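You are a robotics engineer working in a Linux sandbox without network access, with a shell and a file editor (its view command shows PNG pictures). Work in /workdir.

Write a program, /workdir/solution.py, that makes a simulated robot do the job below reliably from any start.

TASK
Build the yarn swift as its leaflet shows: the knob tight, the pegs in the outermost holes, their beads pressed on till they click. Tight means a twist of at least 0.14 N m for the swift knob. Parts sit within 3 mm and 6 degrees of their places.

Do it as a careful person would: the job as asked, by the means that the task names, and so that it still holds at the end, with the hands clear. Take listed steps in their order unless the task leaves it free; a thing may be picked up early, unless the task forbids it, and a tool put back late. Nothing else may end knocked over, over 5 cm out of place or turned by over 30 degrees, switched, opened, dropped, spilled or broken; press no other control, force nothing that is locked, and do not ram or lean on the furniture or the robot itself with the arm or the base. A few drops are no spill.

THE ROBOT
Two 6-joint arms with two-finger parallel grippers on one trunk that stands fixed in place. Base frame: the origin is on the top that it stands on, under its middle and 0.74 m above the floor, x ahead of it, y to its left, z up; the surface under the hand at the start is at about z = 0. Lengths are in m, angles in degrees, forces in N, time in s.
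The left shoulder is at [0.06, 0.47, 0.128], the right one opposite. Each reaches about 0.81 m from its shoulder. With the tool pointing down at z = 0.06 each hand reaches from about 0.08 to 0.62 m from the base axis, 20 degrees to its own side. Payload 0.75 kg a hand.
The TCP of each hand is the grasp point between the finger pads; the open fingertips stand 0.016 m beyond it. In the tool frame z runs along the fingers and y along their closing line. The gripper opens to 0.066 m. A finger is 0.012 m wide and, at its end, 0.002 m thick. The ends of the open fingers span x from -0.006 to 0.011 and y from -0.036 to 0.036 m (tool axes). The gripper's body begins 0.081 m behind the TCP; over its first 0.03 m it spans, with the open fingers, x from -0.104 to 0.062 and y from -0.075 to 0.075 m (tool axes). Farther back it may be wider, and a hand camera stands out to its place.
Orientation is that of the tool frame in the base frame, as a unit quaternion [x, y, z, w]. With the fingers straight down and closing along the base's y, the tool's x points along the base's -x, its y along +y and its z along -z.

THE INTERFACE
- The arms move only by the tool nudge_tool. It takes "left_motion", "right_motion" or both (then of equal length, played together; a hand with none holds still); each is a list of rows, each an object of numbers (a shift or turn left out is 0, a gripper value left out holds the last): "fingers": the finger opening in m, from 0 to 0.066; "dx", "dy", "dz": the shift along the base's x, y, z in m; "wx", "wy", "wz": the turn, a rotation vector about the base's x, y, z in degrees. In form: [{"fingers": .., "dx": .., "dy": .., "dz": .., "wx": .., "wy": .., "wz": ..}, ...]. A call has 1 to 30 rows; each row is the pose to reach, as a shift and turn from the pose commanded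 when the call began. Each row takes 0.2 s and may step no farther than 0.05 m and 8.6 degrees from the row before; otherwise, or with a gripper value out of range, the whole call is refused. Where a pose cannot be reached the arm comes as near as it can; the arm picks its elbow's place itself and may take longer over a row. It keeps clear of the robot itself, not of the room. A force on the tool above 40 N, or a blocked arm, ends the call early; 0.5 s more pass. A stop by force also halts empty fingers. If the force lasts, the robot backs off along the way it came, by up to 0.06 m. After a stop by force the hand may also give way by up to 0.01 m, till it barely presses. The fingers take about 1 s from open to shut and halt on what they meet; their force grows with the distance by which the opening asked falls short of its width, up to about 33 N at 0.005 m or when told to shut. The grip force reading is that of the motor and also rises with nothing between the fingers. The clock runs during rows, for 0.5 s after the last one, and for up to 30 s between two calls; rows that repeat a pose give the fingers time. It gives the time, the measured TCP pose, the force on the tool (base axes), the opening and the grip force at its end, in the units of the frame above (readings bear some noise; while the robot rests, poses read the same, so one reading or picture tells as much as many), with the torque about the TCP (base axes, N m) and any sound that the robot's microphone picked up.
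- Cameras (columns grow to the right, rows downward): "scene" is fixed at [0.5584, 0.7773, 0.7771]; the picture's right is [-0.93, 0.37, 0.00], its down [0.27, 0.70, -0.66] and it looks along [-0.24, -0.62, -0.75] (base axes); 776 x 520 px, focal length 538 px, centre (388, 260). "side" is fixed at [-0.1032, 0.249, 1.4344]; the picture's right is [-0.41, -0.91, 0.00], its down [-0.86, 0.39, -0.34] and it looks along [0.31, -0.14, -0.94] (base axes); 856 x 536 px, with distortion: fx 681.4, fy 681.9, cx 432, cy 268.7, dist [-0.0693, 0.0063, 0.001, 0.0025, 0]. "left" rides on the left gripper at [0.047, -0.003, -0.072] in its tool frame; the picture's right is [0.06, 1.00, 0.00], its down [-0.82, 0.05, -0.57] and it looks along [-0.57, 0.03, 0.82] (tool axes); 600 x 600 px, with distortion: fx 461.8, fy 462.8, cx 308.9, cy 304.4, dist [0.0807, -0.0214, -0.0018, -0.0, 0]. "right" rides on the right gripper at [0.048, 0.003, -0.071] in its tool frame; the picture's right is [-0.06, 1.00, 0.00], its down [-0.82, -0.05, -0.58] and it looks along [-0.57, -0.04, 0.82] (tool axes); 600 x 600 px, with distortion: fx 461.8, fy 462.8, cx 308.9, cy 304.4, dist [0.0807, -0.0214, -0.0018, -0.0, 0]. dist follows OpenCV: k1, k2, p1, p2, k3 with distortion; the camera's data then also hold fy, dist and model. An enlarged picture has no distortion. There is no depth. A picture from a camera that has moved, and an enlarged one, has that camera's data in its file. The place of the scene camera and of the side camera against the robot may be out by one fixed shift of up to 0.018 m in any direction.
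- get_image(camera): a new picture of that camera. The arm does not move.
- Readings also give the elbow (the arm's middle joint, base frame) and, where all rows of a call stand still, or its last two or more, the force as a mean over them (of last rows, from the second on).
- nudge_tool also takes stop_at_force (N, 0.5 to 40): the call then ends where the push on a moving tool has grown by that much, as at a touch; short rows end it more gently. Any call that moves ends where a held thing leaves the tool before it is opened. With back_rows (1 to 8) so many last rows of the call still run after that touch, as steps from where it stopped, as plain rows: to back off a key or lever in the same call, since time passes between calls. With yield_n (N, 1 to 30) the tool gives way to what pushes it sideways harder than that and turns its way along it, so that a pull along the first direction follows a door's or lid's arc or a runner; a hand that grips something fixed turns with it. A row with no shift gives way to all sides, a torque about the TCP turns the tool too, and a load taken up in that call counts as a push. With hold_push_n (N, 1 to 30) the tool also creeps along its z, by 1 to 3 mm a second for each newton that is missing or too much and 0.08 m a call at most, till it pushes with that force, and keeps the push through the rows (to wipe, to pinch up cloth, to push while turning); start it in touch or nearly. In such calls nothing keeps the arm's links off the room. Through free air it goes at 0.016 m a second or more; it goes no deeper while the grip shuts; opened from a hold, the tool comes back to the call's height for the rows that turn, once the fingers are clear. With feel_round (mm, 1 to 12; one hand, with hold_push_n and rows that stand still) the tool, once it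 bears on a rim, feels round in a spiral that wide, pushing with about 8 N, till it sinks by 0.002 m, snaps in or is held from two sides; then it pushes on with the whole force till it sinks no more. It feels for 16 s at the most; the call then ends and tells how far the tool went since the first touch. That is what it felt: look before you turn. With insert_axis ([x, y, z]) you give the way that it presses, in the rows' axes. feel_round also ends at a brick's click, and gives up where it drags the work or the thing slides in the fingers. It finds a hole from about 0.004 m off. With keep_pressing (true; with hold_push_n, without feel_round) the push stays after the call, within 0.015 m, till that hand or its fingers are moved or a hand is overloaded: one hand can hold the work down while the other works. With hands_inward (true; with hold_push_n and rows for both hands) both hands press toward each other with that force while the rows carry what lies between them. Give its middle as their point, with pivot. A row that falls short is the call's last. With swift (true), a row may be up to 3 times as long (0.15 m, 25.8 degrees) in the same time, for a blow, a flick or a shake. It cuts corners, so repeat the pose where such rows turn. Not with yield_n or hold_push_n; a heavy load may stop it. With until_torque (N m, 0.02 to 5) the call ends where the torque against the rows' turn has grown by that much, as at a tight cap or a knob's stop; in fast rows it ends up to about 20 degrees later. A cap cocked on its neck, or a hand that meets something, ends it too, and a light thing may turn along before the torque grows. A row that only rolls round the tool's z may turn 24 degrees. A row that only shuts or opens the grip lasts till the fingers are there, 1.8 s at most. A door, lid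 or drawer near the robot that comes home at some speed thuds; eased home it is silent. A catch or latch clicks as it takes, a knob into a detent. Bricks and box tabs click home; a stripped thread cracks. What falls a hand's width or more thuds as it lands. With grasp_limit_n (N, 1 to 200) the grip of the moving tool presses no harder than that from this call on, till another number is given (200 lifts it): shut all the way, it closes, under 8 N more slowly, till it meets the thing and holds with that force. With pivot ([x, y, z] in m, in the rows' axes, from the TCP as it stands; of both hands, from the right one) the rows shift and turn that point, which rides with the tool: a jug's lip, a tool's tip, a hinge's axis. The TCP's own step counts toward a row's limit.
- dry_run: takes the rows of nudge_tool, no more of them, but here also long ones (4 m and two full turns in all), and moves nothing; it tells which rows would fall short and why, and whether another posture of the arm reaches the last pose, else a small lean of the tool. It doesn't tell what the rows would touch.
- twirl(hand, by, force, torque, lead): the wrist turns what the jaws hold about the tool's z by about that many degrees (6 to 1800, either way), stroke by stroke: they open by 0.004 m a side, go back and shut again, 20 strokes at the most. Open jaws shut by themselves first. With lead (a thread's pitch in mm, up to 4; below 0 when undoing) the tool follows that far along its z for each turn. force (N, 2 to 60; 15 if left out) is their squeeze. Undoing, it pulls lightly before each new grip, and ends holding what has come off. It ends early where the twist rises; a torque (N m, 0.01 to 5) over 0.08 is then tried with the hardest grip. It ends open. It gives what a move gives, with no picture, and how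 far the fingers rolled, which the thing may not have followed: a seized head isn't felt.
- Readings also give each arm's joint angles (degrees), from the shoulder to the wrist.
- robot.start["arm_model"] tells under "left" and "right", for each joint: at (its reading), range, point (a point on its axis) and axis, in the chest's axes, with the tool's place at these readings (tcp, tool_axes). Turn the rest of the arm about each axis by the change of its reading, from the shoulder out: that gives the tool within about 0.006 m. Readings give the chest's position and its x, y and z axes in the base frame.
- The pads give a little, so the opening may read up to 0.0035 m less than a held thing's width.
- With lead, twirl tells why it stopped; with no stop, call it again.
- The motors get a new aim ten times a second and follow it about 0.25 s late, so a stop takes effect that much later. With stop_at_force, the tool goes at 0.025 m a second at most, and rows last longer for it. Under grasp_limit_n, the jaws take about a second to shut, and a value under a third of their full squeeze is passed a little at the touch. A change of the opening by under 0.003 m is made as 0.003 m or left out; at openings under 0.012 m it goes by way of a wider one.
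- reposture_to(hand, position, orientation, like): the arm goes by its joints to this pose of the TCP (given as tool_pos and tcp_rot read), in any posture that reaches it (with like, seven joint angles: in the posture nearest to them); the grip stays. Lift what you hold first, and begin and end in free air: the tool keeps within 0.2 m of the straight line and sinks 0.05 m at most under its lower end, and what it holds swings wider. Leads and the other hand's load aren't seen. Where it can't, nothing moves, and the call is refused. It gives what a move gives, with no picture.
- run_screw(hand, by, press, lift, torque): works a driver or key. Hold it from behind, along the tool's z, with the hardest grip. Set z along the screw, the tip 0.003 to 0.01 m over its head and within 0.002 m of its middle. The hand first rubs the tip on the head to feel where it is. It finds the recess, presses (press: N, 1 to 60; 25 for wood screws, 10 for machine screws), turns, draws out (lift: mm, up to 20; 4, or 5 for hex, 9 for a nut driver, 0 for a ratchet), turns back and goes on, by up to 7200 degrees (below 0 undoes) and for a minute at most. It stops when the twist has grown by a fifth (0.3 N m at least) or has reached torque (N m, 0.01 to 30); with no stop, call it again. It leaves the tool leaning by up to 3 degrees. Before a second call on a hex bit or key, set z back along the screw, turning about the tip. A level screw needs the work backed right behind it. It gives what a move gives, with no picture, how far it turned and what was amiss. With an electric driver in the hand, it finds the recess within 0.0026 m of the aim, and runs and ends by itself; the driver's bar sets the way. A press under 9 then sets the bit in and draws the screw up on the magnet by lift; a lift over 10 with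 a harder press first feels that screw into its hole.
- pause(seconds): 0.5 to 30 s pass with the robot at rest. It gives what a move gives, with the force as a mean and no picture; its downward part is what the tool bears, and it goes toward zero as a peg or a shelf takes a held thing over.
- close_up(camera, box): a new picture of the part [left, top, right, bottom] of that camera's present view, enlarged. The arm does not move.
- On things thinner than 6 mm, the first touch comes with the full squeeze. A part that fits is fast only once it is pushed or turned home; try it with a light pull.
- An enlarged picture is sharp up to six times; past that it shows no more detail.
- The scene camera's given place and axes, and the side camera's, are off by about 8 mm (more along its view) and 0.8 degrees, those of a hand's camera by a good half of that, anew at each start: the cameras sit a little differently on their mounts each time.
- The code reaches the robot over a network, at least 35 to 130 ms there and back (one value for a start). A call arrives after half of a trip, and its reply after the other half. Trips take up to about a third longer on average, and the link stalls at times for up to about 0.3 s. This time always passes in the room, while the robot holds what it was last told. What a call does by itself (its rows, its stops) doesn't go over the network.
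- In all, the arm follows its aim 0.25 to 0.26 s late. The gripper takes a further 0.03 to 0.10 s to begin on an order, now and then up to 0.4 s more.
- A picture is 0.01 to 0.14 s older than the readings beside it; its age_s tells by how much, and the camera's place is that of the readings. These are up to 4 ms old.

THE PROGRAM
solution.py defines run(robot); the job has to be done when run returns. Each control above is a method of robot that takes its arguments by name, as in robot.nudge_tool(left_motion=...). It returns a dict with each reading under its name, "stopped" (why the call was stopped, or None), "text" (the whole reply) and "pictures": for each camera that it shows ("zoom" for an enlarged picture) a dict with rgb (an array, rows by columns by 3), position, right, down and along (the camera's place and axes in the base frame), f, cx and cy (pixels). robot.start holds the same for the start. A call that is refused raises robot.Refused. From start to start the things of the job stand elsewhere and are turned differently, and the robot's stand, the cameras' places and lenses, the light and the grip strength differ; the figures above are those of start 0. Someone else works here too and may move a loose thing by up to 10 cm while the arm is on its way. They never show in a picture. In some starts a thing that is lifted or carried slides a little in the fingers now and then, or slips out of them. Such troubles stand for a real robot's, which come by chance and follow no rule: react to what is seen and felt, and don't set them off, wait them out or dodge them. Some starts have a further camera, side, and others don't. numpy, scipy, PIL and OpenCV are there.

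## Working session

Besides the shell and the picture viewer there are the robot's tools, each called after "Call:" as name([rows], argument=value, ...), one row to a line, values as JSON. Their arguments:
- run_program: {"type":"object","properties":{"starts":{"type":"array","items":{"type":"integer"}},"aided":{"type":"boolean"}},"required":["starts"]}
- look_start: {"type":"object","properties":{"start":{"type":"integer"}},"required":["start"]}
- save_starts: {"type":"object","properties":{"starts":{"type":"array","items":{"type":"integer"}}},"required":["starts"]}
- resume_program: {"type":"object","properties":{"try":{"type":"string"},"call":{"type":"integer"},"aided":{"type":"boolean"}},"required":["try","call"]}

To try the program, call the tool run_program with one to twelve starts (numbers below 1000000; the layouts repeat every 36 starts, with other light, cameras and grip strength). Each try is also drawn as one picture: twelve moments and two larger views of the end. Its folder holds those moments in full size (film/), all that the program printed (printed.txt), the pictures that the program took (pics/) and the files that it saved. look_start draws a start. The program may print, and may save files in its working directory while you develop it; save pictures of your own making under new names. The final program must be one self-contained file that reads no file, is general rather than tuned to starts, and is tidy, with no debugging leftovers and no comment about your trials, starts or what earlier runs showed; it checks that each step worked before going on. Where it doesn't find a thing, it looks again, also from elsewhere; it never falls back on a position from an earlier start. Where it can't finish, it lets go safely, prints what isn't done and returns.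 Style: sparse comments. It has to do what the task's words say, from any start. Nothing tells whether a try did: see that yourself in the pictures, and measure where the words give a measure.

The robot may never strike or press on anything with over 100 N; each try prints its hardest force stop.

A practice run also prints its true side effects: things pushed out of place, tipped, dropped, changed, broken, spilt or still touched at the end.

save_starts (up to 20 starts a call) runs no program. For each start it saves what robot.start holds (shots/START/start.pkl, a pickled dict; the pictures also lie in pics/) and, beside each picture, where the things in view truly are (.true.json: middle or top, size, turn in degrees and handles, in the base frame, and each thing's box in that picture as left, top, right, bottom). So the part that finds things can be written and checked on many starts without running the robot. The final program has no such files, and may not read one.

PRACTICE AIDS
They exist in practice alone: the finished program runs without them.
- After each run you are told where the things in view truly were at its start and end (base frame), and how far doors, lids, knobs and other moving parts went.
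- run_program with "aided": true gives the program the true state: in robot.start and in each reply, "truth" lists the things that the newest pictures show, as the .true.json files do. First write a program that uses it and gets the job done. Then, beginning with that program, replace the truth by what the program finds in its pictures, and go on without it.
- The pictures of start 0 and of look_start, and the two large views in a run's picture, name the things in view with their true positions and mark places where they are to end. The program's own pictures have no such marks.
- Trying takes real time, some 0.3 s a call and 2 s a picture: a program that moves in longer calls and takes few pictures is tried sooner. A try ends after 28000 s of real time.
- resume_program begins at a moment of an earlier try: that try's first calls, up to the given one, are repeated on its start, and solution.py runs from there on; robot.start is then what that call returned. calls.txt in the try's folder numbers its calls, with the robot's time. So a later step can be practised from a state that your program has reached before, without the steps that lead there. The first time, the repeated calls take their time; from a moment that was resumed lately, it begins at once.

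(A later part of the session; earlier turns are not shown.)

```bash
cd /workdir && sed -n 1,500p src/f_job.py
```

```text
SPINDLE_TOP, SPINDLE_STEP, TENON, PIN = .1177, .106, .011, .008
SWEEP, GRIP_ON_ARM, PLAY = .165, .06, 2.7
MEETING = np.array([.27, 0, .3])
# How far above their seats some parts are let go.
LET_GO = {'column': .013, 'orange arm': .0105, 'knob': .0076}


def on_top(peg):
    return Part('bead', peg.world((peg.shape.height - PIN) * UP), peg.R)


class Job(Scene):
    # Bearing from the shoulder, distance, height and pitch of the hand for the views over the table.
    OVERVIEWS = (10, .16, .3, 0), (68, .16, .3, 0), (86, .28, .3, -8), (55, .27, .32, -15), (22, .3, .3, -8)
    FOOT_VIEWS = (-60, -10, .3), (0, -35, .36), (60, -20, .26), (110, 10, .3), (0, 5, .26)

    def __init__(self, robot):
        self.link = Link(robot)
        super().__init__([Arm(self.link, 'right'), Arm(self.link, 'left')])
        self.foot, self.pegs, self.beads, self.clicked = None, {}, {}, set()

    def find(self, kind, parts=None):
        return [part for part in (self.loose if parts is None else parts) if part.kind == kind]

    def cross(self):
        return [part for part in self.swift if part.is_bar or part.kind in ('peg', 'bead')]

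    def look(self, arm, screened=True):
        other = self.other(arm)
        p, R = other.pose()
        screens = [np.array(np.meshgrid(*zip(*box))).reshape(3, -1).T @ R.T + p for box in zip(*hand_boxes(other.gap()))]
        arm.carry()
        return View(arm, self.link.call('get_image', camera=arm.name)['pictures'][arm.name], screens if screened else ())

    def look_at(self, arm, X, *wishes):
        self.travel(arm, self.viewpoint(arm, X, *wishes), OPEN)
        return self.look(arm)

    def overviews(self, arm, turned=0):
        views = []
        for angle, distance, height, pitch in self.OVERVIEWS:
            angle = (angle + turned) * arm.side
            p = arm.shoulder * FLAT + distance * heading(angle) + height * UP
            self.travel(arm, arm.solve(p, tool_axes(angle, pitch)), OPEN)
            views.append(self.look(arm))
        return views

    def survey(self):
        """Calibrates both arms on the foot, then maps the table and finds the parts."""
        views, sightings, waiting = [], [], []
        for turned, arm in product((0, -20, 15), self.arms):
            if turned and not waiting:
                break
            views += self.overviews(arm, turned)
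            sightings += [(view, spot_foot(view)) for view in views[-len(self.OVERVIEWS):]]
            waiting += [] if turned else [arm]
            while waiting and any(foot for _, foot in sightings):
                arm = waiting.pop()
                for wishes in self.FOOT_VIEWS:
                    middle = np.median([foot.p for _, foot in sightings if foot], axis=0) * FLAT
                    views.append(self.look_at(arm, middle, *wishes))
                    sightings.append((views[-1], spot_foot(views[-1])))
        if waiting:
            raise Failed('the foot was not found')
        self.foot = calibrate_roughly(self.arms, [(view, foot) for view, foot in sightings if foot])
        calibrate(self.arms, views, [self.foot], (5, 3, 2))
        self.table = Table(views)
        self.swift, self.loose = [self.foot], detect(views, KIT, self.table, [self.foot])
        calibrate(self.arms, views, self.swift + self.loose, (4, 3, 2, 2))
        self.fixed = np.vstack([self.POLE, self.table.balls(self.swift + self.loose)])
        for arm in self.arms:
            arm.table_colour = np.median([view.table for view in views if view.arm is arm], axis=0)
        for kind, count in KIT.items():
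            for _ in range(count - len(self.find(kind))):
                missing = Part(kind, np.mean([part.p for part in self.find(kind) or self.swift], axis=0))
                self.search(missing)
                self.loose.append(missing)

    def confirm(self, view, part):
        """Whether the view shows the part about where it was; updates its place."""
        others, guesses = [other for other in self.loose + self.swift if other is not part], [copy(part)]
        if part.kind == 'peg' and not part.fallen():
            scores = [fit([view], guesses, [.002, .002, 0, 0, 0, 0], others, reaches=(9, 6, 4, 3, 2)) - .2]
        else:
            relocate([view], guesses, .009, others)
            if part.kind == 'peg':
                guesses.append(end_for_end(guesses[0]))
            scores = [merit([view], guess, others) - .03 * k for k, guess in enumerate(guesses)]
        best = guesses[np.argmax(scores)]
        trace('confirm', best, score=max(scores), both=np.array(scores) / 1000)
        if max(scores) >= .3:
            part.p, part.R = best.p, best.R
        return max(scores) >= .3

    def lookouts(self, X):
        arms = [arm for arm in self.arms if arm is not self.helper and arm.load is None]
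        return sorted(arms, key=lambda arm: abs(norm((arm.shoulder - X) * FLAT) - .3))

    def vantages(self, spot):
        """Ever more views: of a spot from three sides, of the whole table, and of each part of it."""
        arms = self.lookouts(spot)
        for aside, pitch in (0, 0), (70, -20), (-70, -20):
            yield [self.look_at(arms[0], spot, aside, pitch, .38)]
        for arm in arms:
            yield self.overviews(arm)
        for x in .3, .1, .5:
            spots = np.array([(x, y, 0) for y in (-.3, -.1, .1, .3)])
            yield [self.look_at(self.lookouts(X)[0], X, aside, -10, .38) for X in spots for aside in (-75, 75)]

    def search(self, part):
        """Finds a part that is not where it was, standing or fallen."""
        known, views = [other for other in self.loose + self.swift if other is not part], []
        for more in self.vantages(part.middle() * FLAT + .03 * UP):
            views = (views + more)[-8:]
            if part.lost and len(views) < 3:
                continue
            places = detect(views, {part.kind: 1}, self.table, known, True)
            if part.lost:
                places += places_aloft(views, part.kind, self.table, known)
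            found = max(places, key=lambda place: place.score, default=None)
            trace('found', found, scores=np.array([place.score for place in places]) / 10)
            if found and found.score > .4:
                if found.kind == 'peg' and found.fallen():
                    found = max(found, end_for_end(found), key=lambda guess: merit(views, guess, known))
                part.unsure |= part.kind in ('bead', 'knob') and (part.lost or part.fallen() or found.fallen())
                part.p, part.R, part.shape, part.hold, part.lost = found.p, found.R, found.shape, found.hold, False
                return
        raise Failed(f'the {part.kind} was not found')

    def examine(self, part):
        """Looks all round a bead or the knob for its bore, to learn which way up it lies."""
        arm, spot = self.lookouts(part.p)[0], part.middle()
        views = [self.look_at(arm, spot, aside, -20, .18) for aside in (-110, 0, 110)]
        bore = find_bore(views, part, [other for other in self.loose + self.swift if other is not part])
        part.unsure = bore is None
        part.face(UP if part.unsure else -bore)

    def show(self, arm):
        """Shows the held bead to the other hand's camera, to learn how it has rolled."""
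        bead, other = arm.load, self.other(arm)
        R, S = tool_axes(90 * arm.side, -70), tool_axes(90 * other.side, -70)
        self.travel(arm, arm.solve(MEETING - R @ arm.middle(), R))
        self.travel(other, other.solve(MEETING - S @ (other.mount[0] + .2 * SIGHT), S), OPEN)
        self.check_load(self.look(arm))
        view = self.look(other, False)
        bore = find_bore([view], likeliest([view], [bead], grid(.024, .002, view.R.T[:2]), 1)[0], [])
        bead.unsure = bore is None
        if bore is not None:
            arm.take(bead.face(-bore))
        trace('load', bead, arm=arm, unsure=bead.unsure, lean=180 - tilt_of(arm.load_axes))
        self.park(other)
        self.park(arm)

    def hand_over(self, giver):
        """Passes a bar that lay the wrong way up to the other hand, which takes it from its top side."""
        bar, taker, hold = giver.load, self.other(giver), HOLDS[giver.load.kind]
        ways = [tool_axes(90 * taker.side, -90) @ rot_z(roll) @ tool_axes(0) @ giver.load_axes.T for roll in (90, -90)]
        R = max(ways, key=lambda R: giver.slack(giver.solve(MEETING - R @ giver.offset, R)) - 50 * R[2, 2])
        self.travel(giver, giver.solve(MEETING - R @ giver.offset, R))
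        self.check_load(self.look(giver))
        pads, seen = np.array([.002, 0, hold.bite]), copy(bar)
        S = min(tool_axes(0), tool_axes(180), key=lambda S: abs(taker.solve(MEETING, bar.R @ S)[5]))

        def pose(back):
            return seen.world((hold.height + back) * UP) - seen.R @ S @ pads, seen.R @ S

        self.travel(taker, taker.solve(*pose(.1)), .056)
        for back in .07, .04:
            taker.move(*pose(back))
            view = self.look(taker, False)
            seen, = likeliest([view], [seen], grid(back / 4, .003, seen.R.T), 1)
            met = fit([view], [seen], [.004, .004, .004, 2, 2, 2], (), seen.middle(), reaches=(14, 9, 6, 4, 3, 2))
            trace('confirm', seen, met=met, d=seen.p - bar.p, turned=tilt_between(seen.R, bar.R))
        if met > .4:
            taker.move(*pose(0))
            taker.reach(pads, seen.world(hold.height * UP), seen.R @ S, .002)
            trace('over', seen, arm=taker, miss=taker.point(pads) - seen.world(hold.height * UP))
        if met <= .4 or abs(taker.grip(0) - hold.width) > .005:
            taker.grip(.056)
            taker.back_off(.08)
            raise Failed(f'the {bar.kind} was not handed over')
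        bar.p, bar.R, bar.hold, giver.load = seen.p, seen.R, hold, None
        taker.take(bar)
        giver.grip(.056)
        giver.back_off(.07)
        self.park(giver)
        self.check_load(self.look(taker))
        return taker

    def pick(self, part, make_plan):
        """Takes a part as planned; one that has fallen over or lies awkwardly is first set down anew."""
        for _ in range(7):
            plan = self.grab(part, make_plan)
            arm, upright = plan.arm, plan.arm.load_axes[2, 2] < -.5
            if plan.direct or part.kind == 'peg' and upright and arm in self.builders(part, self.foot.p):
                return arm
            arm.rise(.03)
            if part.is_bar and not upright:
                return self.hand_over(arm)
            self.put_down(arm)
        raise Failed(f'the {part.kind} does not stand up')

    def plan_grab(self, part, make_plan):
        """The plan asked for, else any grip; where there is none, with less room and with the cross turned."""
        for cramped in range(4):
            part.cramped = cramped
            if cramped == 2:
                self.uncover(part)
            plan = not part.fallen() and make_plan() or part is not self.foot and self.plan_turn(part, self.lookouts(part.p))
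            if plan:
                return plan
        raise Failed(f'the {part.kind} is out of reach')

    def grab(self, part, make_plan):
        """Grips a part, and plans anew whenever it turns out to lie elsewhere; returns the plan."""
        for tries in range(5):
            if part.unsure:
                self.examine(part)
            plan = self.plan_grab(part, make_plan)
            arm, planned = plan.arm, copy(part)
            self.travel(arm, arm.solve(plan.p + hover(plan.R) * UP, plan.R), opening_for(part))
            if not self.confirm(self.look(arm), part):
                part.lost = tries > 1 and part is not self.foot
                self.search(part)
            elif norm(part.p - planned.p) < .005:
                break
        else:
            raise Failed(f'the {part.kind} keeps moving')
        R = part.R @ planned.R.T @ plan.R
        pads = plan.offset + plan.R.T @ planned.R[:, 2] * part.hold.height
        X = part.world(UP * part.hold.height)
        arm.move(X + .004 * UP - R @ pads, R)
        arm.settle(pads, X, .001)
        trace('over', part, arm=arm, miss=arm.point(pads) - X, plan=plan)
        if norm(arm.point(pads) - X) > .006:
            raise Failed(f'the hand does not get down to the {part.kind}')
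        if not -.006 < arm.grip(0) - part.hold.width < .002:
            raise Failed(f'the {part.kind} was not gripped')
        arm.take(part)
        part.cramped = 0
        if part is not self.foot:
            self.check_load(self.look(arm), True)
        return plan

    def measure_load(self, view, fresh=False):
        """Measures how the load lies in the fingers now; tells whether it was seen."""
        arm, part = view.arm, view.arm.load
        if not arm.holds():
            raise Failed(f'the {part.kind} has slipped out')
        was, met = arm.middle(), fit_load(view, part)
        trace('load', part, arm=arm, met=met, moved=(part.middle() - arm.point(was)) @ arm.pose()[1])
        if met < .7 * part.shape.plain:
            arm.carry()
            return False
        arm.take(part)
        # A bead that has slid may have rolled too.
        part.unsure |= part.kind == 'bead' and not fresh and (abs(arm.middle() - was) > [.003, .003, .0013]).any()
        return True

    def check_load(self, view, fresh=False):
        if not self.measure_load(view, fresh):
            raise Failed(f'the {view.arm.load.kind} is not seen in the fingers')

    def release(self, arm, rise):
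        part = arm.load
        arm.grip(min(part.hold.width + .014, OPEN))
        arm.load = None
        arm.rise(rise)

    def upright(self, arm, axis=UP):
        """Tool axes, near the present ones, that set the load along an axis."""
        R = arm.pose()[1]
        return align(R @ arm.load_axes[:, 2], axis) @ R

    def put_down(self, arm, *spots):
        """Sets the load on the table, as upright as the hand can turn it."""
        part, leaning = arm.load, tilt_of(tool_axes(0) @ arm.load_axes)
        tilts = {'bead': [0, *range(30, 181, 15)], 'peg': [90]}.get(part.kind, [0, 90, 180])
        choices = ((self.resting(arm, spot, tilt), spot, tilt) for tilt in tilts if abs(tilt - leaning) < 56
                   for spot in chain(spots, self.spots_for(part, self.foot.p, [arm])))
        placing, spot, tilt = next((choice for choice in choices if choice[0].cost < 8), (NOWHERE, None, None))
        if placing is NOWHERE:
            raise Failed(f'no room to put the {part.kind} down')
        self.travel(arm, arm.solve(placing.p + .03 * UP, placing.R))
        self.measure_load(self.look(arm))
        goal = copy(part).lay(spot, bearing(part.R[:, 2]), tilt)
        R = self.upright(arm, goal.R[:, 2])
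        X = spot + UP * max(goal.middle()[2], tips_below(arm.middle(), R) + .001)
        arm.move(X + .003 * UP - R @ arm.middle(), R)
        arm.settle(arm.middle(), X - .001 * UP, .003)
        arm.carry()
        trace('put', part, arm=arm, tilt=tilt, cost=placing.cost, miss=part.middle() - X, pitch=180 - tilt_of(R))
        part.lay(part.middle(), bearing(part.R[:, 2]), tilt)
        part.unsure |= part.kind == 'bead' and leaning > 25
        self.release(arm, hover(R))
        if not self.confirm(self.look(arm), part):
            self.search(part)

    def choose_site(self):
        """Where the foot should stand: in reach of both hands, with room for the cross to turn."""
        start, sites = self.foot.p, self.foot.p + grid(.26, .01)
        small = [part for part in self.loose if not part.is_bar and part.kind != 'peg']
        first_peg = min(self.find('peg'), key=lambda peg: norm(peg.p - start * FLAT), default=None)
        balls = self.obstacles(without=[first_peg, *small, *self.swift])
        balls = balls[norm(balls[:, :2] - start[:2]) < .5]
        low, high = balls[balls[:, 2] < .03], balls[abs(balls[:, 2] - .1) < .025 + balls[:, 3]]

        def way(X):
            return segment_distance(X * FLAT, start, sites[:, None])

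        sliding = (way(low[:, :3]) - low[:, 3]).min(1) - .065
        turning = (cdist(sites[:, :2], high[:, :2]) - high[:, 3]).min(1) - SWEEP
        reach = {arm: norm((sites - arm.shoulder) * FLAT) for arm in self.arms}
        bars = np.mean([part.p for part in self.loose if part.is_bar], axis=0)
        helper = min(self.arms, key=lambda arm: norm(arm.shoulder - bars))
        cost = (2 * norm(sites - start) + .3 * (norm(sites - start) > 0)
                + 1000 * np.maximum(min(sliding[len(sites) // 2], .012) - sliding, 0)
                + 300 * np.maximum(.014 - turning, 0) + 15 * np.maximum(.04 - turning, 0)
                + 200 * np.maximum(reach[helper] - .535, 0) + 200 * np.maximum(reach[self.other(helper)] - .61, 0)
                + 10 * np.maximum(np.maximum(*reach.values()) - .52, 0) + .5 * (np.maximum(*reach.values()) > .54)
                + .3 * (way(np.array([part.p for part in small])) < .095).sum(1))
        return sites[cost.argmin()]

    def builders(self, part, site):
        """The arms that may mount a part; pegs and beads need the other one to steady the cross."""
        near = [arm for arm in self.arms if norm((arm.shoulder - site) * FLAT) < .552]
        return near if part.kind == 'knob' else self.arms if part.kind in SEATS else [self.other(arm) for arm in near]

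    def plan_mount(self, part, site, balls):
        if part.kind not in SEATS:
            return self.plan(part, balls, None, self.builders(part, site))
        return self.plan(part, balls, site + SPINDLE_TOP * UP, self.builders(part, site),
                         (0, .022, SEATS[part.kind] - SPINDLE_TOP), [0] if part.kind == 'knob' else PITCHES)

    def handy(self, part, site, stand_in=None):
        """Whether a part is out of the foot's way and can be taken when its turn comes."""
        if norm(site - self.foot.p) > .005 and segment_distance(part.p, self.foot.p, site) < .075 + part.shape.radius:
            return False
        levels = {'column': [], 'ring': [], 'bead': np.arange(.09, .19, .016)}.get(part.kind, [.09])
        if len(levels) and norm(part.p - site) < SWEEP:
            return False
        if part.fallen():
            return False
        gone = [other for other in self.loose if list(KIT).index(other.kind) < list(KIT).index(part.kind)]
        balls = np.vstack([self.obstacles(without=[part, stand_in, *gone, *self.swift]), Part('foot', site).balls(),
                           *[ball_ring(site + z * UP, SWEEP - .005, .012) for z in levels]])
        plan = self.plan_mount(part, site, balls)
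        return plan is not None and plan.cost < (4 if stand_in else 9)

    def free_spots(self, part, site):
        """Bare places on the table, off the foot's way, with the roomy ones near the part first."""
        cells = self.table.cells[::4, ::4].reshape(-1, 3)
        cells = cells[self.table.at(self.table.room, cells) > .07]
        balls = self.obstacles(without=[part])
        balls = balls[balls[:, 2] < .1]
        room = (cdist(cells[:, :2], balls[:, :2]) - balls[:, 3]).min(1)
        reach = np.min([abs(norm((cells - arm.shoulder) * FLAT) - .35) for arm in self.builders(part, site)], axis=0)
        roomy = SWEEP if part.is_bar else .07 + .06 * part.fallen()
        cost = norm(cells - part.p) + 3 * np.maximum(reach - .12, 0) + 6 * np.maximum(roomy - room, 0)
        free = (room > .04) & (segment_distance(cells, self.foot.p, site) > .11)
        return cells[free][np.argsort(cost[free])]

    def spots_for(self, part, site, arms):
        """Handy spots to which one of these arms can bring a part, then those where the other hand can take over."""
        def within(arms, spot):
            return any(norm((spot - arm.shoulder) * FLAT) < (.55 if part.kind == 'knob' else .66) for arm in arms)

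        def can_bring(spot):
            return arms[0].load is part or part.fallen() or self.plan(part, balls, spot, arms)

        balls, taker = self.obstacles(without=[part]), [self.other(arms[0])]
        spots = [spot for spot in self.free_spots(part, site) if within(arms, spot)]
        outer = [spot for spot in spots if norm(spot - site) > SWEEP + .06 and within(self.builders(part, site), spot)]
        for spot in outer[:40]:
            if self.handy(Part(part.kind, spot, rot_z(bearing(part.R[:, 0]))), site, part) and can_bring(spot):
                yield spot
        for spot in [spot for spot in spots if len(arms) == 1 and within(taker, spot)][:40]:
            if can_bring(spot) and self.plan(Part(part.kind, spot), balls, None, taker):
                yield spot

    def clear_away(self, part, site):
        def plan(target, arms):
            return self.plan(part, self.obstacles(without=[part]), target, arms)

        reaching = [arm for arm in self.arms if part.fallen() or plan(None, [arm])]
        spot = next(self.spots_for(part, site, reaching), None) if reaching else None
        if spot is None:
            raise Failed(f'the {part.kind} cannot be cleared away')
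        trace('away', part, spot=spot)
        arm = self.pick(part, lambda: plan(spot, self.arms))
        arm.rise(.02)
        self.put_down(arm, spot)

    def slide_foot(self, site):
        foot, was = self.foot, self.foot.p.copy()
        arm = self.pick(foot, lambda: self.plan(foot, self.obstacles(without=[foot]), site, rises=(0, .04, .09)))
        if norm(foot.p - was) < .01:
            arm.reach(arm.offset, site, arm.pose()[1], .004, FLAT)
            arm.relax()
            arm.carry()
            foot.p, foot.R = foot.p * FLAT, np.eye(3)
        self.release(arm, .095)
        if not self.confirm(self.look_at(arm, foot.p), foot):
            self.search(foot)

    def make_room(self):
        """Clears the place where the swift is to stand, and slides the foot there."""
        site = self.choose_site()
        for _ in range(14):
            trace('site', self.foot, site=site)
            movable = [part for part in self.loose if not part.is_bar and part.kind != 'peg']
            awkward = next((part for part in movable if not self.handy(part, site)), None)
            if awkward:
                self.clear_away(awkward, site)
            elif norm(site - self.foot.p) > .005:
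                self.slide_foot(site)
                site = self.choose_site()
                site = site if norm(site - self.foot.p) > .015 else self.foot.p
            else:
                return

    def hub(self):
        return self.foot.p + (SEATS['teal arm'] + Bar.height / 2) * UP

    def cross_yaw(self):
        return bearing(self.find('teal arm', self.swift)[0].R[:, 0])

    def spin(self, parts, angle):
        for part in parts:
            part.shift(self.hub(), np.r_[0, 0, 0, 0, 0, angle])

    def track(self, view, shift=0, swing=0):
        """Updates where the swift stands and how its cross is turned and tipped; tells how well it fits."""
        cross, others = self.cross(), self.loose + self.swift
        post = [part for part in self.swift if part not in cross]
        if shift:
            relocate([view], post, shift, others)
        met = fit([view], post, [.0015, .0015, 0, 0, 0, 0], others)
        if cross:
            bars, was = [part for part in cross if part.is_bar], copy(cross[0])
            back = self.hub() - was.world(Bar.height / 2 * UP)
            for bar in bars:
                bar.p = bar.p + back
            angles, scores = np.arange(-swing, swing + .1, 1.5), []
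            for angle in angles:
                self.spin(bars, angle)
                scores.append(sum(view.match(bar, np.zeros((1, 3)))[0] for bar in bars) - abs(angle) / 1000)
                self.spin(bars, -angle)
            self.spin(bars, angles[np.argmax(scores)])
            met = fit([view], bars, [.0005, .0005, .0004, 1.5, 1.5, 2], others, self.hub(), reaches=(12, 8, 5, 3, 2))
            excess = unit(np.cross(bars[0].R[:, 2], UP)) * max(tilt_of(bars[0].R) - PLAY - .5, 0)
            for bar in bars:
                bar.shift(self.hub(), np.r_[0, 0, 0, excess])
            for part in cross[len(bars):]:
                part.p, part.R = bars[0].world(was.local(part.p)), bars[0].R @ was.R.T @ part.R
        trace('track', self.foot, met=met, cross=cross)
        return met

    def sight(self, arm, needed=.5):
        """Measures the load and the swift in one picture."""
        view = self.look(arm)
        self.check_load(view)
        if self.track(view, 0, 3) < needed and self.track(view, .012, 12) < needed:
            raise Failed('the swift is not where it was')
        return view

    def aim(self, arm, place, depth):
        """Brings the load just over the mouth that lies depth above its place; returns that mouth and the tool axes."""
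        X, R = place.world(depth * UP), self.upright(arm, place.R[:, 2])
        if place.kind == 'orange arm':
            R = rot_z(wrap(bearing(place.R[:, 0]) - bearing(R @ arm.load_axes[:, 0]), 180)) @ R
        arm.move(X + .006 * UP - R @ arm.offset, R, .007)
        arm.settle(arm.offset, X + .004 * UP, .0006, .002)
        trace('aim', arm.load, arm=arm, miss=arm.point(arm.offset) - X, X=X)
        return X, R

    def insert(self, arm, seat, depth, short, tries):
        """Feels the load into a mouth that lies depth above its seat, then slides it to that short of the seat."""
        load = arm.load
        for _ in range(4):
            self.sight(arm)
            if load.kind != 'peg' and (arm.slid() > .012 or tilt_of(load.R) > 14):
                break
            X, R = self.aim(arm, seat(), depth)
            entered = arm.rub(arm.offset, X, tries)
            trace('in' if entered else 'out', load, arm=arm, miss=arm.point(arm.offset) - X, x=R[:2, 0] / 100)
            if entered:
                self.lower(arm, seat().world(short * UP), R, tries)
                self.sight(arm, .25)
                miss = seat().local(load.p) - short * UP
                trace('down', load, miss=miss)
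                if max(norm(miss[:2]), miss[2]) < .0035:
                    return seat()
            arm.move(X + .026 * UP - R @ arm.offset, R, .007)
        load.unsure = load.kind == 'knob'
        raise Failed(f'the {load.kind} would not go on')

    def perch(self, arm, end):
        """Lets a bead down over its pin, without the rubbing that would roll it in the fingers."""
```

```bash
cd /workdir && sed -n 500,1000p src/f_job.py
```

```text
        """Lets a bead down over its pin, without the rubbing that would roll it in the fingers."""
        bead = arm.load
        # The picture is least sure along the tool's x.
        for aside in 0, .001, -.001, 0, .0005, -.0005:
            tip = self.tip(end, self.sight(arm))
            if bead.unsure:
                break
            X, R = self.aim(arm, tip.moved(aside * arm.pose()[1][:, 0]), PIN)
            entered = arm.peck(arm.offset, X)
            trace('in' if entered else 'out', bead, arm=arm, miss=arm.point(arm.offset) - X, x=R[:2, 0] / 100)
            if entered:
                self.lower(arm, tip.world(.002 * UP), R, 0)
                self.check_load(self.look(arm))
                trace('down', bead, miss=tip.local(bead.p))
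                if tip.local(bead.p)[2] < .005 and not bead.unsure:
                    return tip
            arm.move(X + .026 * UP - R @ arm.offset, R, .007)
        bead.unsure = True
        raise Failed('the bead would not go on')

    def lower(self, arm, X, R, tries):
        """Slides the engaged load down to X, working it free where it catches."""
        caught = 0
        while arm.point(arm.offset)[2] > X[2] + .0025 and caught < tries // 2:
            P = arm.point(arm.offset)
            z = max(X[2] - .003, P[2] - (.035 if P[2] < SPINDLE_STEP - .004 else .016))
            arm.move(X * FLAT + z * UP - R @ arm.offset, R, .008)
            P = arm.point(arm.offset)
            trace('lower', arm.load, arm=arm, miss=P - X)
            if P[2] < max(z + .005, X[2] + .0025):
                continue
            caught += 1
            arm.relax()
            if arm.load.kind == 'orange arm' and caught % 2 == 0:
                arm.press(.006)
                for angle in 3, -6, 9, -6:
                    arm.roll(angle, 2)
            else:
                arm.rub(arm.offset, X * FLAT + P[2] * UP, 4)

    def shows(self, view, part):
        """Whether the view shows a part of the swift in its place; a bead may lean aside with its peg."""
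        guess, others = copy(part), [other for other in self.loose + self.swift if other is not part]
        lean, is_bead = 1.5 * (part.kind == 'peg'), part.kind == 'bead'
        if is_bead:
            relocate([view], [guess], .008, others, .001)
        met = fit([view], [guess], [.001, .001, .001, lean, lean, part.is_bar], others, reaches=(10, 7, 4, 2.5, 2))
        trace('seated', guess, met=met, d=guess.p - part.p)
        if met < part.shape.plain or abs(guess.p - part.p)[2] > (.007 if is_bead else .0035):
            return False
        if is_bead:
            part.p = guess.p + (guess.p - view.p) * (part.p - guess.p)[2] / (guess.p - view.p)[2]
        return True

    def leave(self, arm, place, rise):
        """Lets go of the load, and counts it as mounted if it is then seen in its place."""
        part = arm.load
        arm.relax()
        self.release(arm, rise)
        self.mount(part, place)
        view = self.look(arm)
        self.track(view, .006, 6)
        if not self.shows(view, part):
            self.unmount(part)
            raise Failed(f'the {part.kind} is not in its place')

    def mount(self, part, place):
        part.p, part.R = place.p, place.R
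        self.loose.remove(part)
        self.swift.append(part)

    def adopt(self, part):
        """Counts a part as mounted if it has turned up in its place."""
        if part.kind in SEATS:
            seat = Part(part.kind, self.foot.p + SEATS[part.kind] * UP, rot_z(bearing(part.R[:, 0])))
            if part.kind != 'knob' and norm(part.p - seat.p) < .004 and tilt_of(part.R) < 8:
                self.mount(part, seat)
            return
        group, place = (self.pegs, self.hole) if part.kind == 'peg' else (self.beads, self.tip)
        for end in set(range(4) if part.kind == 'peg' else self.pegs) - set(group):
            if norm(part.p - place(end).p) < .008 and not part.fallen():
                group[end], part.unsure = part, False
                self.mount(part, part)

    def unmount(self, part):
        self.swift.remove(part)
        self.loose.append(part)
        self.beads = {end: bead for end, bead in self.beads.items() if bead is not part}
        part.lost = True

    def bar_yaws(self, bar):
        """Directions in which to lay a bar on the spindle."""
        if bar.kind == 'orange arm':
            return self.cross_yaw() + np.array([90, 270])
        high, second = self.obstacles(without=self.swift), self.find('orange arm')[0].balls()
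        high = high[abs(high[:, 2] - .09) < .01 + high[:, 3]]

        def room(balls, yaw):
            half = SWEEP * heading(yaw)
            return max((segment_distance(balls[:, :3] * FLAT, self.foot.p - half, self.foot.p + half) - balls[:, 3]).min() - .014, .001)

        best = min(range(0, 180, 5), key=lambda yaw: 1 / min(room(high, yaw), room(high, yaw + 90)) + 1 / room(second, yaw))
        return best + np.array([0, 180])

    def stack(self, kind):
        """Puts a part over the spindle."""
        if not self.find(kind):
            return
        part = self.find(kind)[0]
        arm = self.pick(part, lambda: self.plan_mount(part, self.foot.p, self.obstacles(without=[part])))
        arm.rise(.02)
        R = self.upright(arm)
        turns = self.bar_yaws(part) - bearing(R @ arm.load_axes[:, 0]) if part.is_bar else ANY_TURN
        yaw = 0

        def seat():
            return Part(kind, self.foot.p + SEATS[kind] * UP, rot_z(self.cross_yaw() + 90 if kind == 'orange arm' else yaw))

        placing = self.placing(arm, self.foot.p + SPINDLE_TOP * UP, arm.offset, R, opening_for(part), self.obstacles(arm, self.swift),
                               turns, (0, .022, SEATS[kind] - SPINDLE_TOP), -160 * (kind == 'knob'))
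        if placing is NOWHERE:
            raise Failed(f'no room to mount the {kind}')
        self.travel(arm, arm.solve(placing.p + .022 * UP, placing.R))
        yaw = bearing(placing.R @ arm.load_axes[:, 0])
        depth = SPINDLE_TOP - SEATS[kind] - Bar.height / 2 * (kind == 'orange arm')
        place = self.insert(arm, seat, depth, LET_GO.get(kind, 0), 8)
        if kind == 'knob':
            self.start_thread(arm)
            place.p = place.p + .006 * UP
        self.leave(arm, place, max(.135 - arm.pose()[0][2], 0) + .025)

    def start_thread(self, arm):
        """Gives the knob its first turn, and tries it with a light pull."""
        arm.press(.004)
        if arm.roll(162 - arm.command[5], 14, until_torque=.12):
            raise Failed('the knob is cocked')
        arm.relax()
        height = arm.pose()[0][2]
        arm.press(-.007)
        trace('pull', arm.load, arm=arm, rose=arm.pose()[0] - height * UP)
        if arm.pose()[0][2] > height + .0035:
            raise Failed('the knob has not taken the thread')

    def screw(self):
        """Turns the knob home, stroke by stroke."""
        knob = self.find('knob', self.swift)[0]
        arm = min(self.arms, key=lambda arm: norm(arm.pose()[0] - knob.p) if norm(arm.pose()[0] - knob.p) < .1
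                  else norm(arm.shoulder - knob.p))
        offset, idle = UP * (knob.hold.height + knob.hold.bite), []
        q = arm.solve(knob.p + offset + .02 * UP, tool_axes(bearing(knob.p - arm.shoulder)))
        self.travel(arm, np.r_[q[:5], -160], .05)
        for _ in range(12):
            view = self.look(arm)
            if self.track(view, .009, 6) < .5:
                raise Failed('the swift is not where it was')
            met = fit([view], [knob], [0, 0, .001, 0, 0, 0])
            trace('knob', knob, met=met, arm=arm)
            R = align(arm.pose()[1][:, 2], -UP) @ arm.pose()[1]
            arm.move(knob.p + offset, R)
            arm.settle(offset, knob.p, .0006, .002)
            if abs(arm.grip(0) - knob.hold.width) > .005:
                raise Failed('the knob was not gripped')
            stopped = arm.roll(162 - arm.command[5], 14, until_torque=.12)
            trace('stroke', knob, arm=arm, stopped=stopped)
            if stopped:
                break
            idle.append(arm.read('wrist_torque')[2])
            knob.p = knob.p - .001 * UP
            arm.grip(.05)
            arm.roll(-160 - arm.command[5])
        else:
            raise Failed('the knob does not get tight')
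        twist = 0
        for _ in range(6):
            if twist < .2:
                arm.roll(2, 1)
                twist = arm.read('wrist_torque')[2] - np.median(idle or [.15])
                trace('tight', knob, arm=arm)
        arm.relax()
        arm.grip(.05)
        arm.rise(.04)
        knob.p = self.foot.p + SEATS['knob'] * UP
        view = self.look(arm)
        self.track(view, .012, 12)
        if twist < .2 or not self.shows(view, knob):
            raise Failed('the knob is not tight')

    def straddle(self, angle):
        """The pose of a hand over the arm of the cross that points that way."""
        return self.hub() + GRIP_ON_ARM * heading(angle) + .012 * UP, tool_axes(angle + 180)

    def swing(self, arm, end, toward):
        """Straddles that end of the cross and turns it to a bearing."""
        p, R = self.straddle(self.cross_yaw() + 90 * end)
        self.travel(arm, arm.solve(p + .04 * UP, R), .044)
        self.track(self.look(arm), 0, 6)
        start = self.cross_yaw() + 90 * end
        angle = wrap(toward - start)
        arm.move(*self.straddle(start))
        arm.follow([[arm.joints(), *[arm.solve(*self.straddle(a)) for a in start + np.linspace(0, angle, 20)]]], .008)
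        self.spin(self.cross(), angle)

    def uncover(self, part):
        """Turns the cross until a part beneath it lies midway between two arms."""
        if len(self.cross()) > 1 and norm(part.p - self.foot.p) < SWEEP + .1 and part.p[2] < .05:
            arm = self.lookouts(self.foot.p)[0]
            near = bearing(arm.shoulder - self.foot.p)
            toward = near + wrap(bearing(part.p - self.foot.p) + 45 - near, 90)
            self.swing(arm, round((toward - self.cross_yaw()) / 90), toward)
            arm.rise(.04)
            self.track(self.look(arm), 0, 12)

    def steady(self, helper, ends):
        """Turns one of these ends of the cross to the other hand and holds it there; returns that end."""
        def remaining(end):
            return ((wanted - self.cross_yaw() - 90 * end) * helper.side + 35) % 360 - 35

        wanted = bearing(self.other(helper).shoulder - helper.shoulder)
        self.track(self.look_at(helper, self.hub(), 0, -10, .26), .009, 45)
        while True:
            end = min(ends, key=remaining)
            later = max(int((remaining(end) - 10) // 90), 0)
            self.swing(helper, end + 2 + later * helper.side, wanted + 180)
            if not later:
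                break
            helper.rise(.04)
        self.helper = helper
        if abs(helper.grip(0) - Bar.width) > .004:
            raise Failed('the cross was not gripped')
        # Lifting this arm takes up the play, so that the far end does not give way.
        tipped = self.find('teal arm', self.swift)[0].R[:, 2] @ heading(wanted)
        height = helper.pose()[0][2] + (GRIP_ON_ARM + .028) * (np.radians(PLAY) - tipped)
        for lift in np.arange(.003, .0091, .0015):
            if helper.pose()[0][2] < height - .0005:
                helper.press(-lift, 2)
        helper.relax()
        trace('lifted', arm=helper, short=height * UP - helper.pose()[0] * UP, tipped=np.degrees(tipped))
        self.track(self.look(helper), 0, 6)
        return end

    def let_go_of_cross(self):
        helper = self.helper
        try:
            self.park(self.other(helper))
        finally:
            self.helper = None
            helper.relax()
            helper.grip(.044)
            helper.rise(.045)

    def hole(self, end):
        bar = self.find('orange arm' if end % 2 else 'teal arm', self.swift)[0]
        outward = np.sign(bar.R[:, 0] @ heading(self.cross_yaw() + 90 * end))
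        return Part('peg', bar.world(np.array([outward * Bar.HOLES[-1], 0, .0048])), bar.R)

    def tip(self, end, view=None):
        """The place of a bead on that peg, which leans as the view shows."""
        peg = copy(self.pegs[end])
        if view:
            others = [part for part in self.loose + self.swift if part is not self.pegs[end]]
            met = fit([view], [peg], [.0004, .0004, .0006, 1.5, 1.5, 0], others, reaches=(14, 10, 7, 4, 2.5, 2))
            trace('peg', peg, met=met)
        return on_top(peg)

    def bring_over(self, arm, place, depth):
        rim = [part for part in self.swift if part.is_bar or norm((part.p - place.p) * FLAT) < .02]
        placing = self.placing(arm, place.world(depth * UP), arm.offset, self.upright(arm, place.R[:, 2]), opening_for(place),
                               self.obstacles(arm, rim), rises=(0, .028, -depth))
        if placing is NOWHERE:
            raise Failed(f'no room to mount the {place.kind}')
        self.travel(arm, arm.solve(placing.p + .028 * UP, placing.R))

    def approach(self, arm, X, offset, height, parts, gap):
        """Brings a point of the empty hand that high over X, on these parts; returns the tool axes."""
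        placing = self.placing(arm, X, offset, tool_axes(0), gap, self.obstacles(arm, parts))
        if placing is NOWHERE:
            raise Failed(f'no room over the {parts[0].kind}')
        self.travel(arm, arm.solve(placing.p + height * UP, placing.R), gap)
        return placing.R

    def take_next(self, kind):
        """Takes the nearest part of a kind that can be taken."""
        def plan(part):
            return self.plan_mount(part, self.foot.p, self.obstacles(without=[part]))

        parts = sorted(self.find(kind), key=lambda part: (part.p[2] < .03, part.tries, norm(part.p - self.foot.p)))
        part = next((part for part in parts if plan(part)), parts[0])
        part.tries += 1
        arm = self.pick(part, lambda: plan(part))
        arm.rise(.025, .008)
        return arm

    def fetch(self, kind):
        """Has a hand wait out of the way with a peg or a bead, held so that it can be mounted."""
        for _ in range(4):
            arm = next((arm for arm in self.arms if arm.load), None) or self.take_next(kind)
            self.park(arm)
            self.check_load(self.look(arm))
            if arm.load.unsure:
                self.show(arm)
            fit_to_mount = arm.load_axes[2, 2] < -.7 and arm.slid() < .012 and not arm.load.unsure
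            if arm in self.builders(arm.load, self.foot.p) and (kind == 'peg' or fit_to_mount):
                return arm, arm.load
            self.put_down(arm)
        raise Failed(f'no {kind} can be held the right way up')

    def set_pegs(self):
        while len(self.pegs) < 4:
            arm, peg = self.fetch('peg')
            end = self.steady(self.other(arm), set(range(4)) - set(self.pegs))
            self.bring_over(arm, self.hole(end), TENON)
            self.leave(arm, self.insert(arm, partial(self.hole, end), TENON, 0, 3), .06)
            self.pegs[end] = peg
            self.let_go_of_cross()

    def set_beads(self):
        while len(self.clicked) < 4:
            waiting = set(self.beads) - self.clicked
            if waiting:
                arm = self.builders(self.beads[min(waiting)], self.foot.p)[0]
                end = self.steady(self.other(arm), waiting)
            else:
                arm, bead = self.fetch('bead')
                end = self.steady(self.other(arm), set(self.pegs) - set(self.beads))
                self.bring_over(arm, self.tip(end), PIN)
                self.link.sounds = ''
                self.leave(arm, self.perch(arm, end), .03)
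                self.beads[end] = bead
            self.click(arm, end)
            self.let_go_of_cross()

    def click(self, arm, end):
        """Presses a bead home with the fingertips, while the other hand weighs on the cross."""
        bead, tips = self.beads[end], np.array([.002, 0, .016 + Bead.height])
        R = align(arm.pose()[1][:, 2], -UP) @ arm.pose()[1]
        if norm(arm.pose()[0] - bead.p) > .08:
            R = self.approach(arm, bead.p, tips, .012, [bead], .04)
            self.track(self.look(arm), .006, 6)
        arm.move(bead.p + .006 * UP - R @ tips, R, fingers=.008)
        arm.settle(tips, bead.p + .005 * UP, .001, .002)
        self.helper.press(.004)
        for depth in np.arange(.009, .034, .004):
            if 'snap' in self.link.sounds or arm.point(tips)[2] < bead.p[2] - .016:
                break
            arm.press(depth)
            trace('press', bead, arm=arm, miss=arm.point(tips) - bead.p, heard=self.link.sounds.strip(), Fh=self.helper.read('wrist_force'))
        arm.move(bead.p + .012 * UP - R @ tips, R, .007)
        self.helper.relax()
        arm.grip(.04)
        view = self.look(arm)
        self.track(view, .006, 6)
        bead.p = self.tip(end).p
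        if not self.shows(view, bead):
            self.unmount(bead)
            raise Failed('the bead has come off')
        if 'snap' not in self.link.sounds:
            raise Failed('the bead did not click')
        self.clicked.add(end)

    def lean(self, view, end):
        """How far that peg, with its bead, leans in its hole; None if the view does not show it there."""
        def leaning(angles):
            return [copy(place).shift(mouth, np.r_[0, 0, 0, angles]) for place in places]

        self.track(view, .006, 6)
        parts = [group[end] for group in (self.pegs, self.beads) if end in group]
        hole, others = self.hole(end), [part for part in self.loose + self.swift if part not in parts]
        mouth, places = hole.world(TENON * UP), [hole, on_top(hole)][:len(parts)]
        guesses = max(map(leaning, grid(24, 3)), key=lambda guesses: sum(view.match(g, np.zeros((1, 3)), others) for g in guesses))
        met = fit([view], guesses, [.001, .001, .001, 2, 2, 0], others, mouth, reaches=(10, 7, 4, 2.5, 2))
        trace('peg', guesses[0], met=met, lean=tilt_of(hole.R.T @ guesses[0].R), off=guesses[0].world(TENON * UP) - mouth)
        if met < .4:
            return None
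        for part, guess in zip(parts, guesses):
            part.p, part.R = guess.p, guess.R
        return tilt_of(hole.R.T @ guesses[0].R)

    def straighten(self, end):
        """Takes a leaning peg by its top and rocks it upright."""
        for arm in self.arms:
            if arm.load:
                self.put_down(arm)
        peg, pads, top = self.pegs[end], np.array([.002, 0, .007]), UP * (.093 if end in self.beads else .072)
        arm = self.builders(peg, self.foot.p)[0]
        self.steady(self.other(arm), {end})
        R = self.approach(arm, peg.world(top), pads, .045, [peg, self.beads.get(end)], .05)
        if self.lean(self.look(arm), end) is not None:
            arm.move(peg.world(top) - R @ pads, R)
            arm.grip(0)
            arm.reach(pads, self.hole(end).world(top), R, .001)
            arm.press(.005)
            arm.relax()
            arm.grip(.05)
            arm.rise(.045)
        self.let_go_of_cross()

    def inspect(self):
        """Checks that every peg stands upright in its hole, with its bead."""
        for end, peg in self.pegs.items():
            for aside in 0, 50, -50, 0:
                lean = self.lean(self.look_at(self.lookouts(peg.p)[0], peg.p, aside, -10, .3), end)
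                if lean is not None and lean < 4.5:
                    break
                if lean is not None:
                    self.straighten(end)
            else:
                raise Failed('a peg does not stand upright')

    def lift_hands(self):
        for arm in sorted(self.arms, key=lambda arm: arm is self.helper):
            p = arm.pose()[0]
            arm.carry()
            arm.relax()
            if arm is self.helper:
                self.let_go_of_cross()
                continue
            if arm.load in self.swift or not arm.holds():
                if arm.load in self.loose:
                    arm.load.lost = True
                arm.load = None
                arm.grip(min(arm.gap() + .014, OPEN))
            over_spindle = norm((p - self.foot.p) * FLAT) < .04
            arm.rise(max(.17 * over_spindle - p[2], .04 * (p[2] < .22)))

    def recover(self):
        """Brings the hands clear, finds the swift and what was lost, and sets down what has to be taken anew."""
        self.lift_hands()
        self.find_swift()
        for arm in self.arms:
            keep = arm.load and (arm.load.kind == 'peg' or arm.load.kind == 'bead' and arm.load.unsure)
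            if arm.load and not (self.measure_load(self.look(arm)) and keep):
                self.put_down(arm)
        for part in [part for part in self.loose if part.lost]:
            self.search(part)
            if part.p[2] > .015:
                self.adopt(part)

    def find_swift(self):
        arm = min(self.arms, key=lambda arm: (arm.load is not None, norm(arm.shoulder - self.foot.p)))
        if self.other(arm).load:
            self.park(self.other(arm))
        if self.track(self.look_at(arm, self.hub(), 0, -10, .3), .02, 90) < .5:
            was = self.foot.p
            self.search(self.foot)
            for part in self.swift[1:]:
                part.p = part.p + self.foot.p - was
            self.track(self.look_at(arm, self.hub(), 0, -10, .3), .009, 90)

    def attempt(self, step):
        """Does a step; gives up after several failures with no part mounted in between."""
        failures, best = 0, 0
        while True:
            try:
                if failures and self.swift:
                    self.recover()
                if failures > 1 and step == self.set_beads:
                    self.inspect()
                return step()
            except (Failed, ValueError):
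                trace('FAILED ' + str(sys.exc_info()[1])[:150], tb=traceback.format_exc()[-60:] * (sys.exc_info()[0] is not Failed))
                failures = 1 if len(self.swift) > best else failures + 1
                best = max(best, len(self.swift))
                if failures > 6:
                    raise

    def stand_down(self):
        """Lets go of everything safely and parks the arms."""
        with suppress(Failed):
            if self.swift:
                self.lift_hands()
        for arm in self.arms:
            with suppress(Failed, ValueError):
                if arm.load:
                    self.put_down(arm)
            with suppress(Failed):
                self.park(arm)

    def steps(self):
        return [('find the parts', self.survey), ('make room', self.make_room),
                *[(f'mount the {kind}', partial(self.stack, kind)) for kind in SEATS], ('tighten the knob', self.screw),
                ('set the pegs', self.set_pegs), ('press on the beads', self.set_beads), ('check the pegs', self.inspect)]

    def work(self, steps):
        for k, (_, step) in enumerate(steps):
            try:
                self.attempt(step)
            except (Failed, ValueError) as failure:
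                print(f'Stopped, as {failure}. Not done: {", ".join(name for name, _ in steps[k:])}.')
                self.stand_down()
                return
        for arm in self.arms:
            with suppress(Failed):
                self.park(arm)


def run(robot):
    job = Job(robot)
    job.work(job.steps())
```

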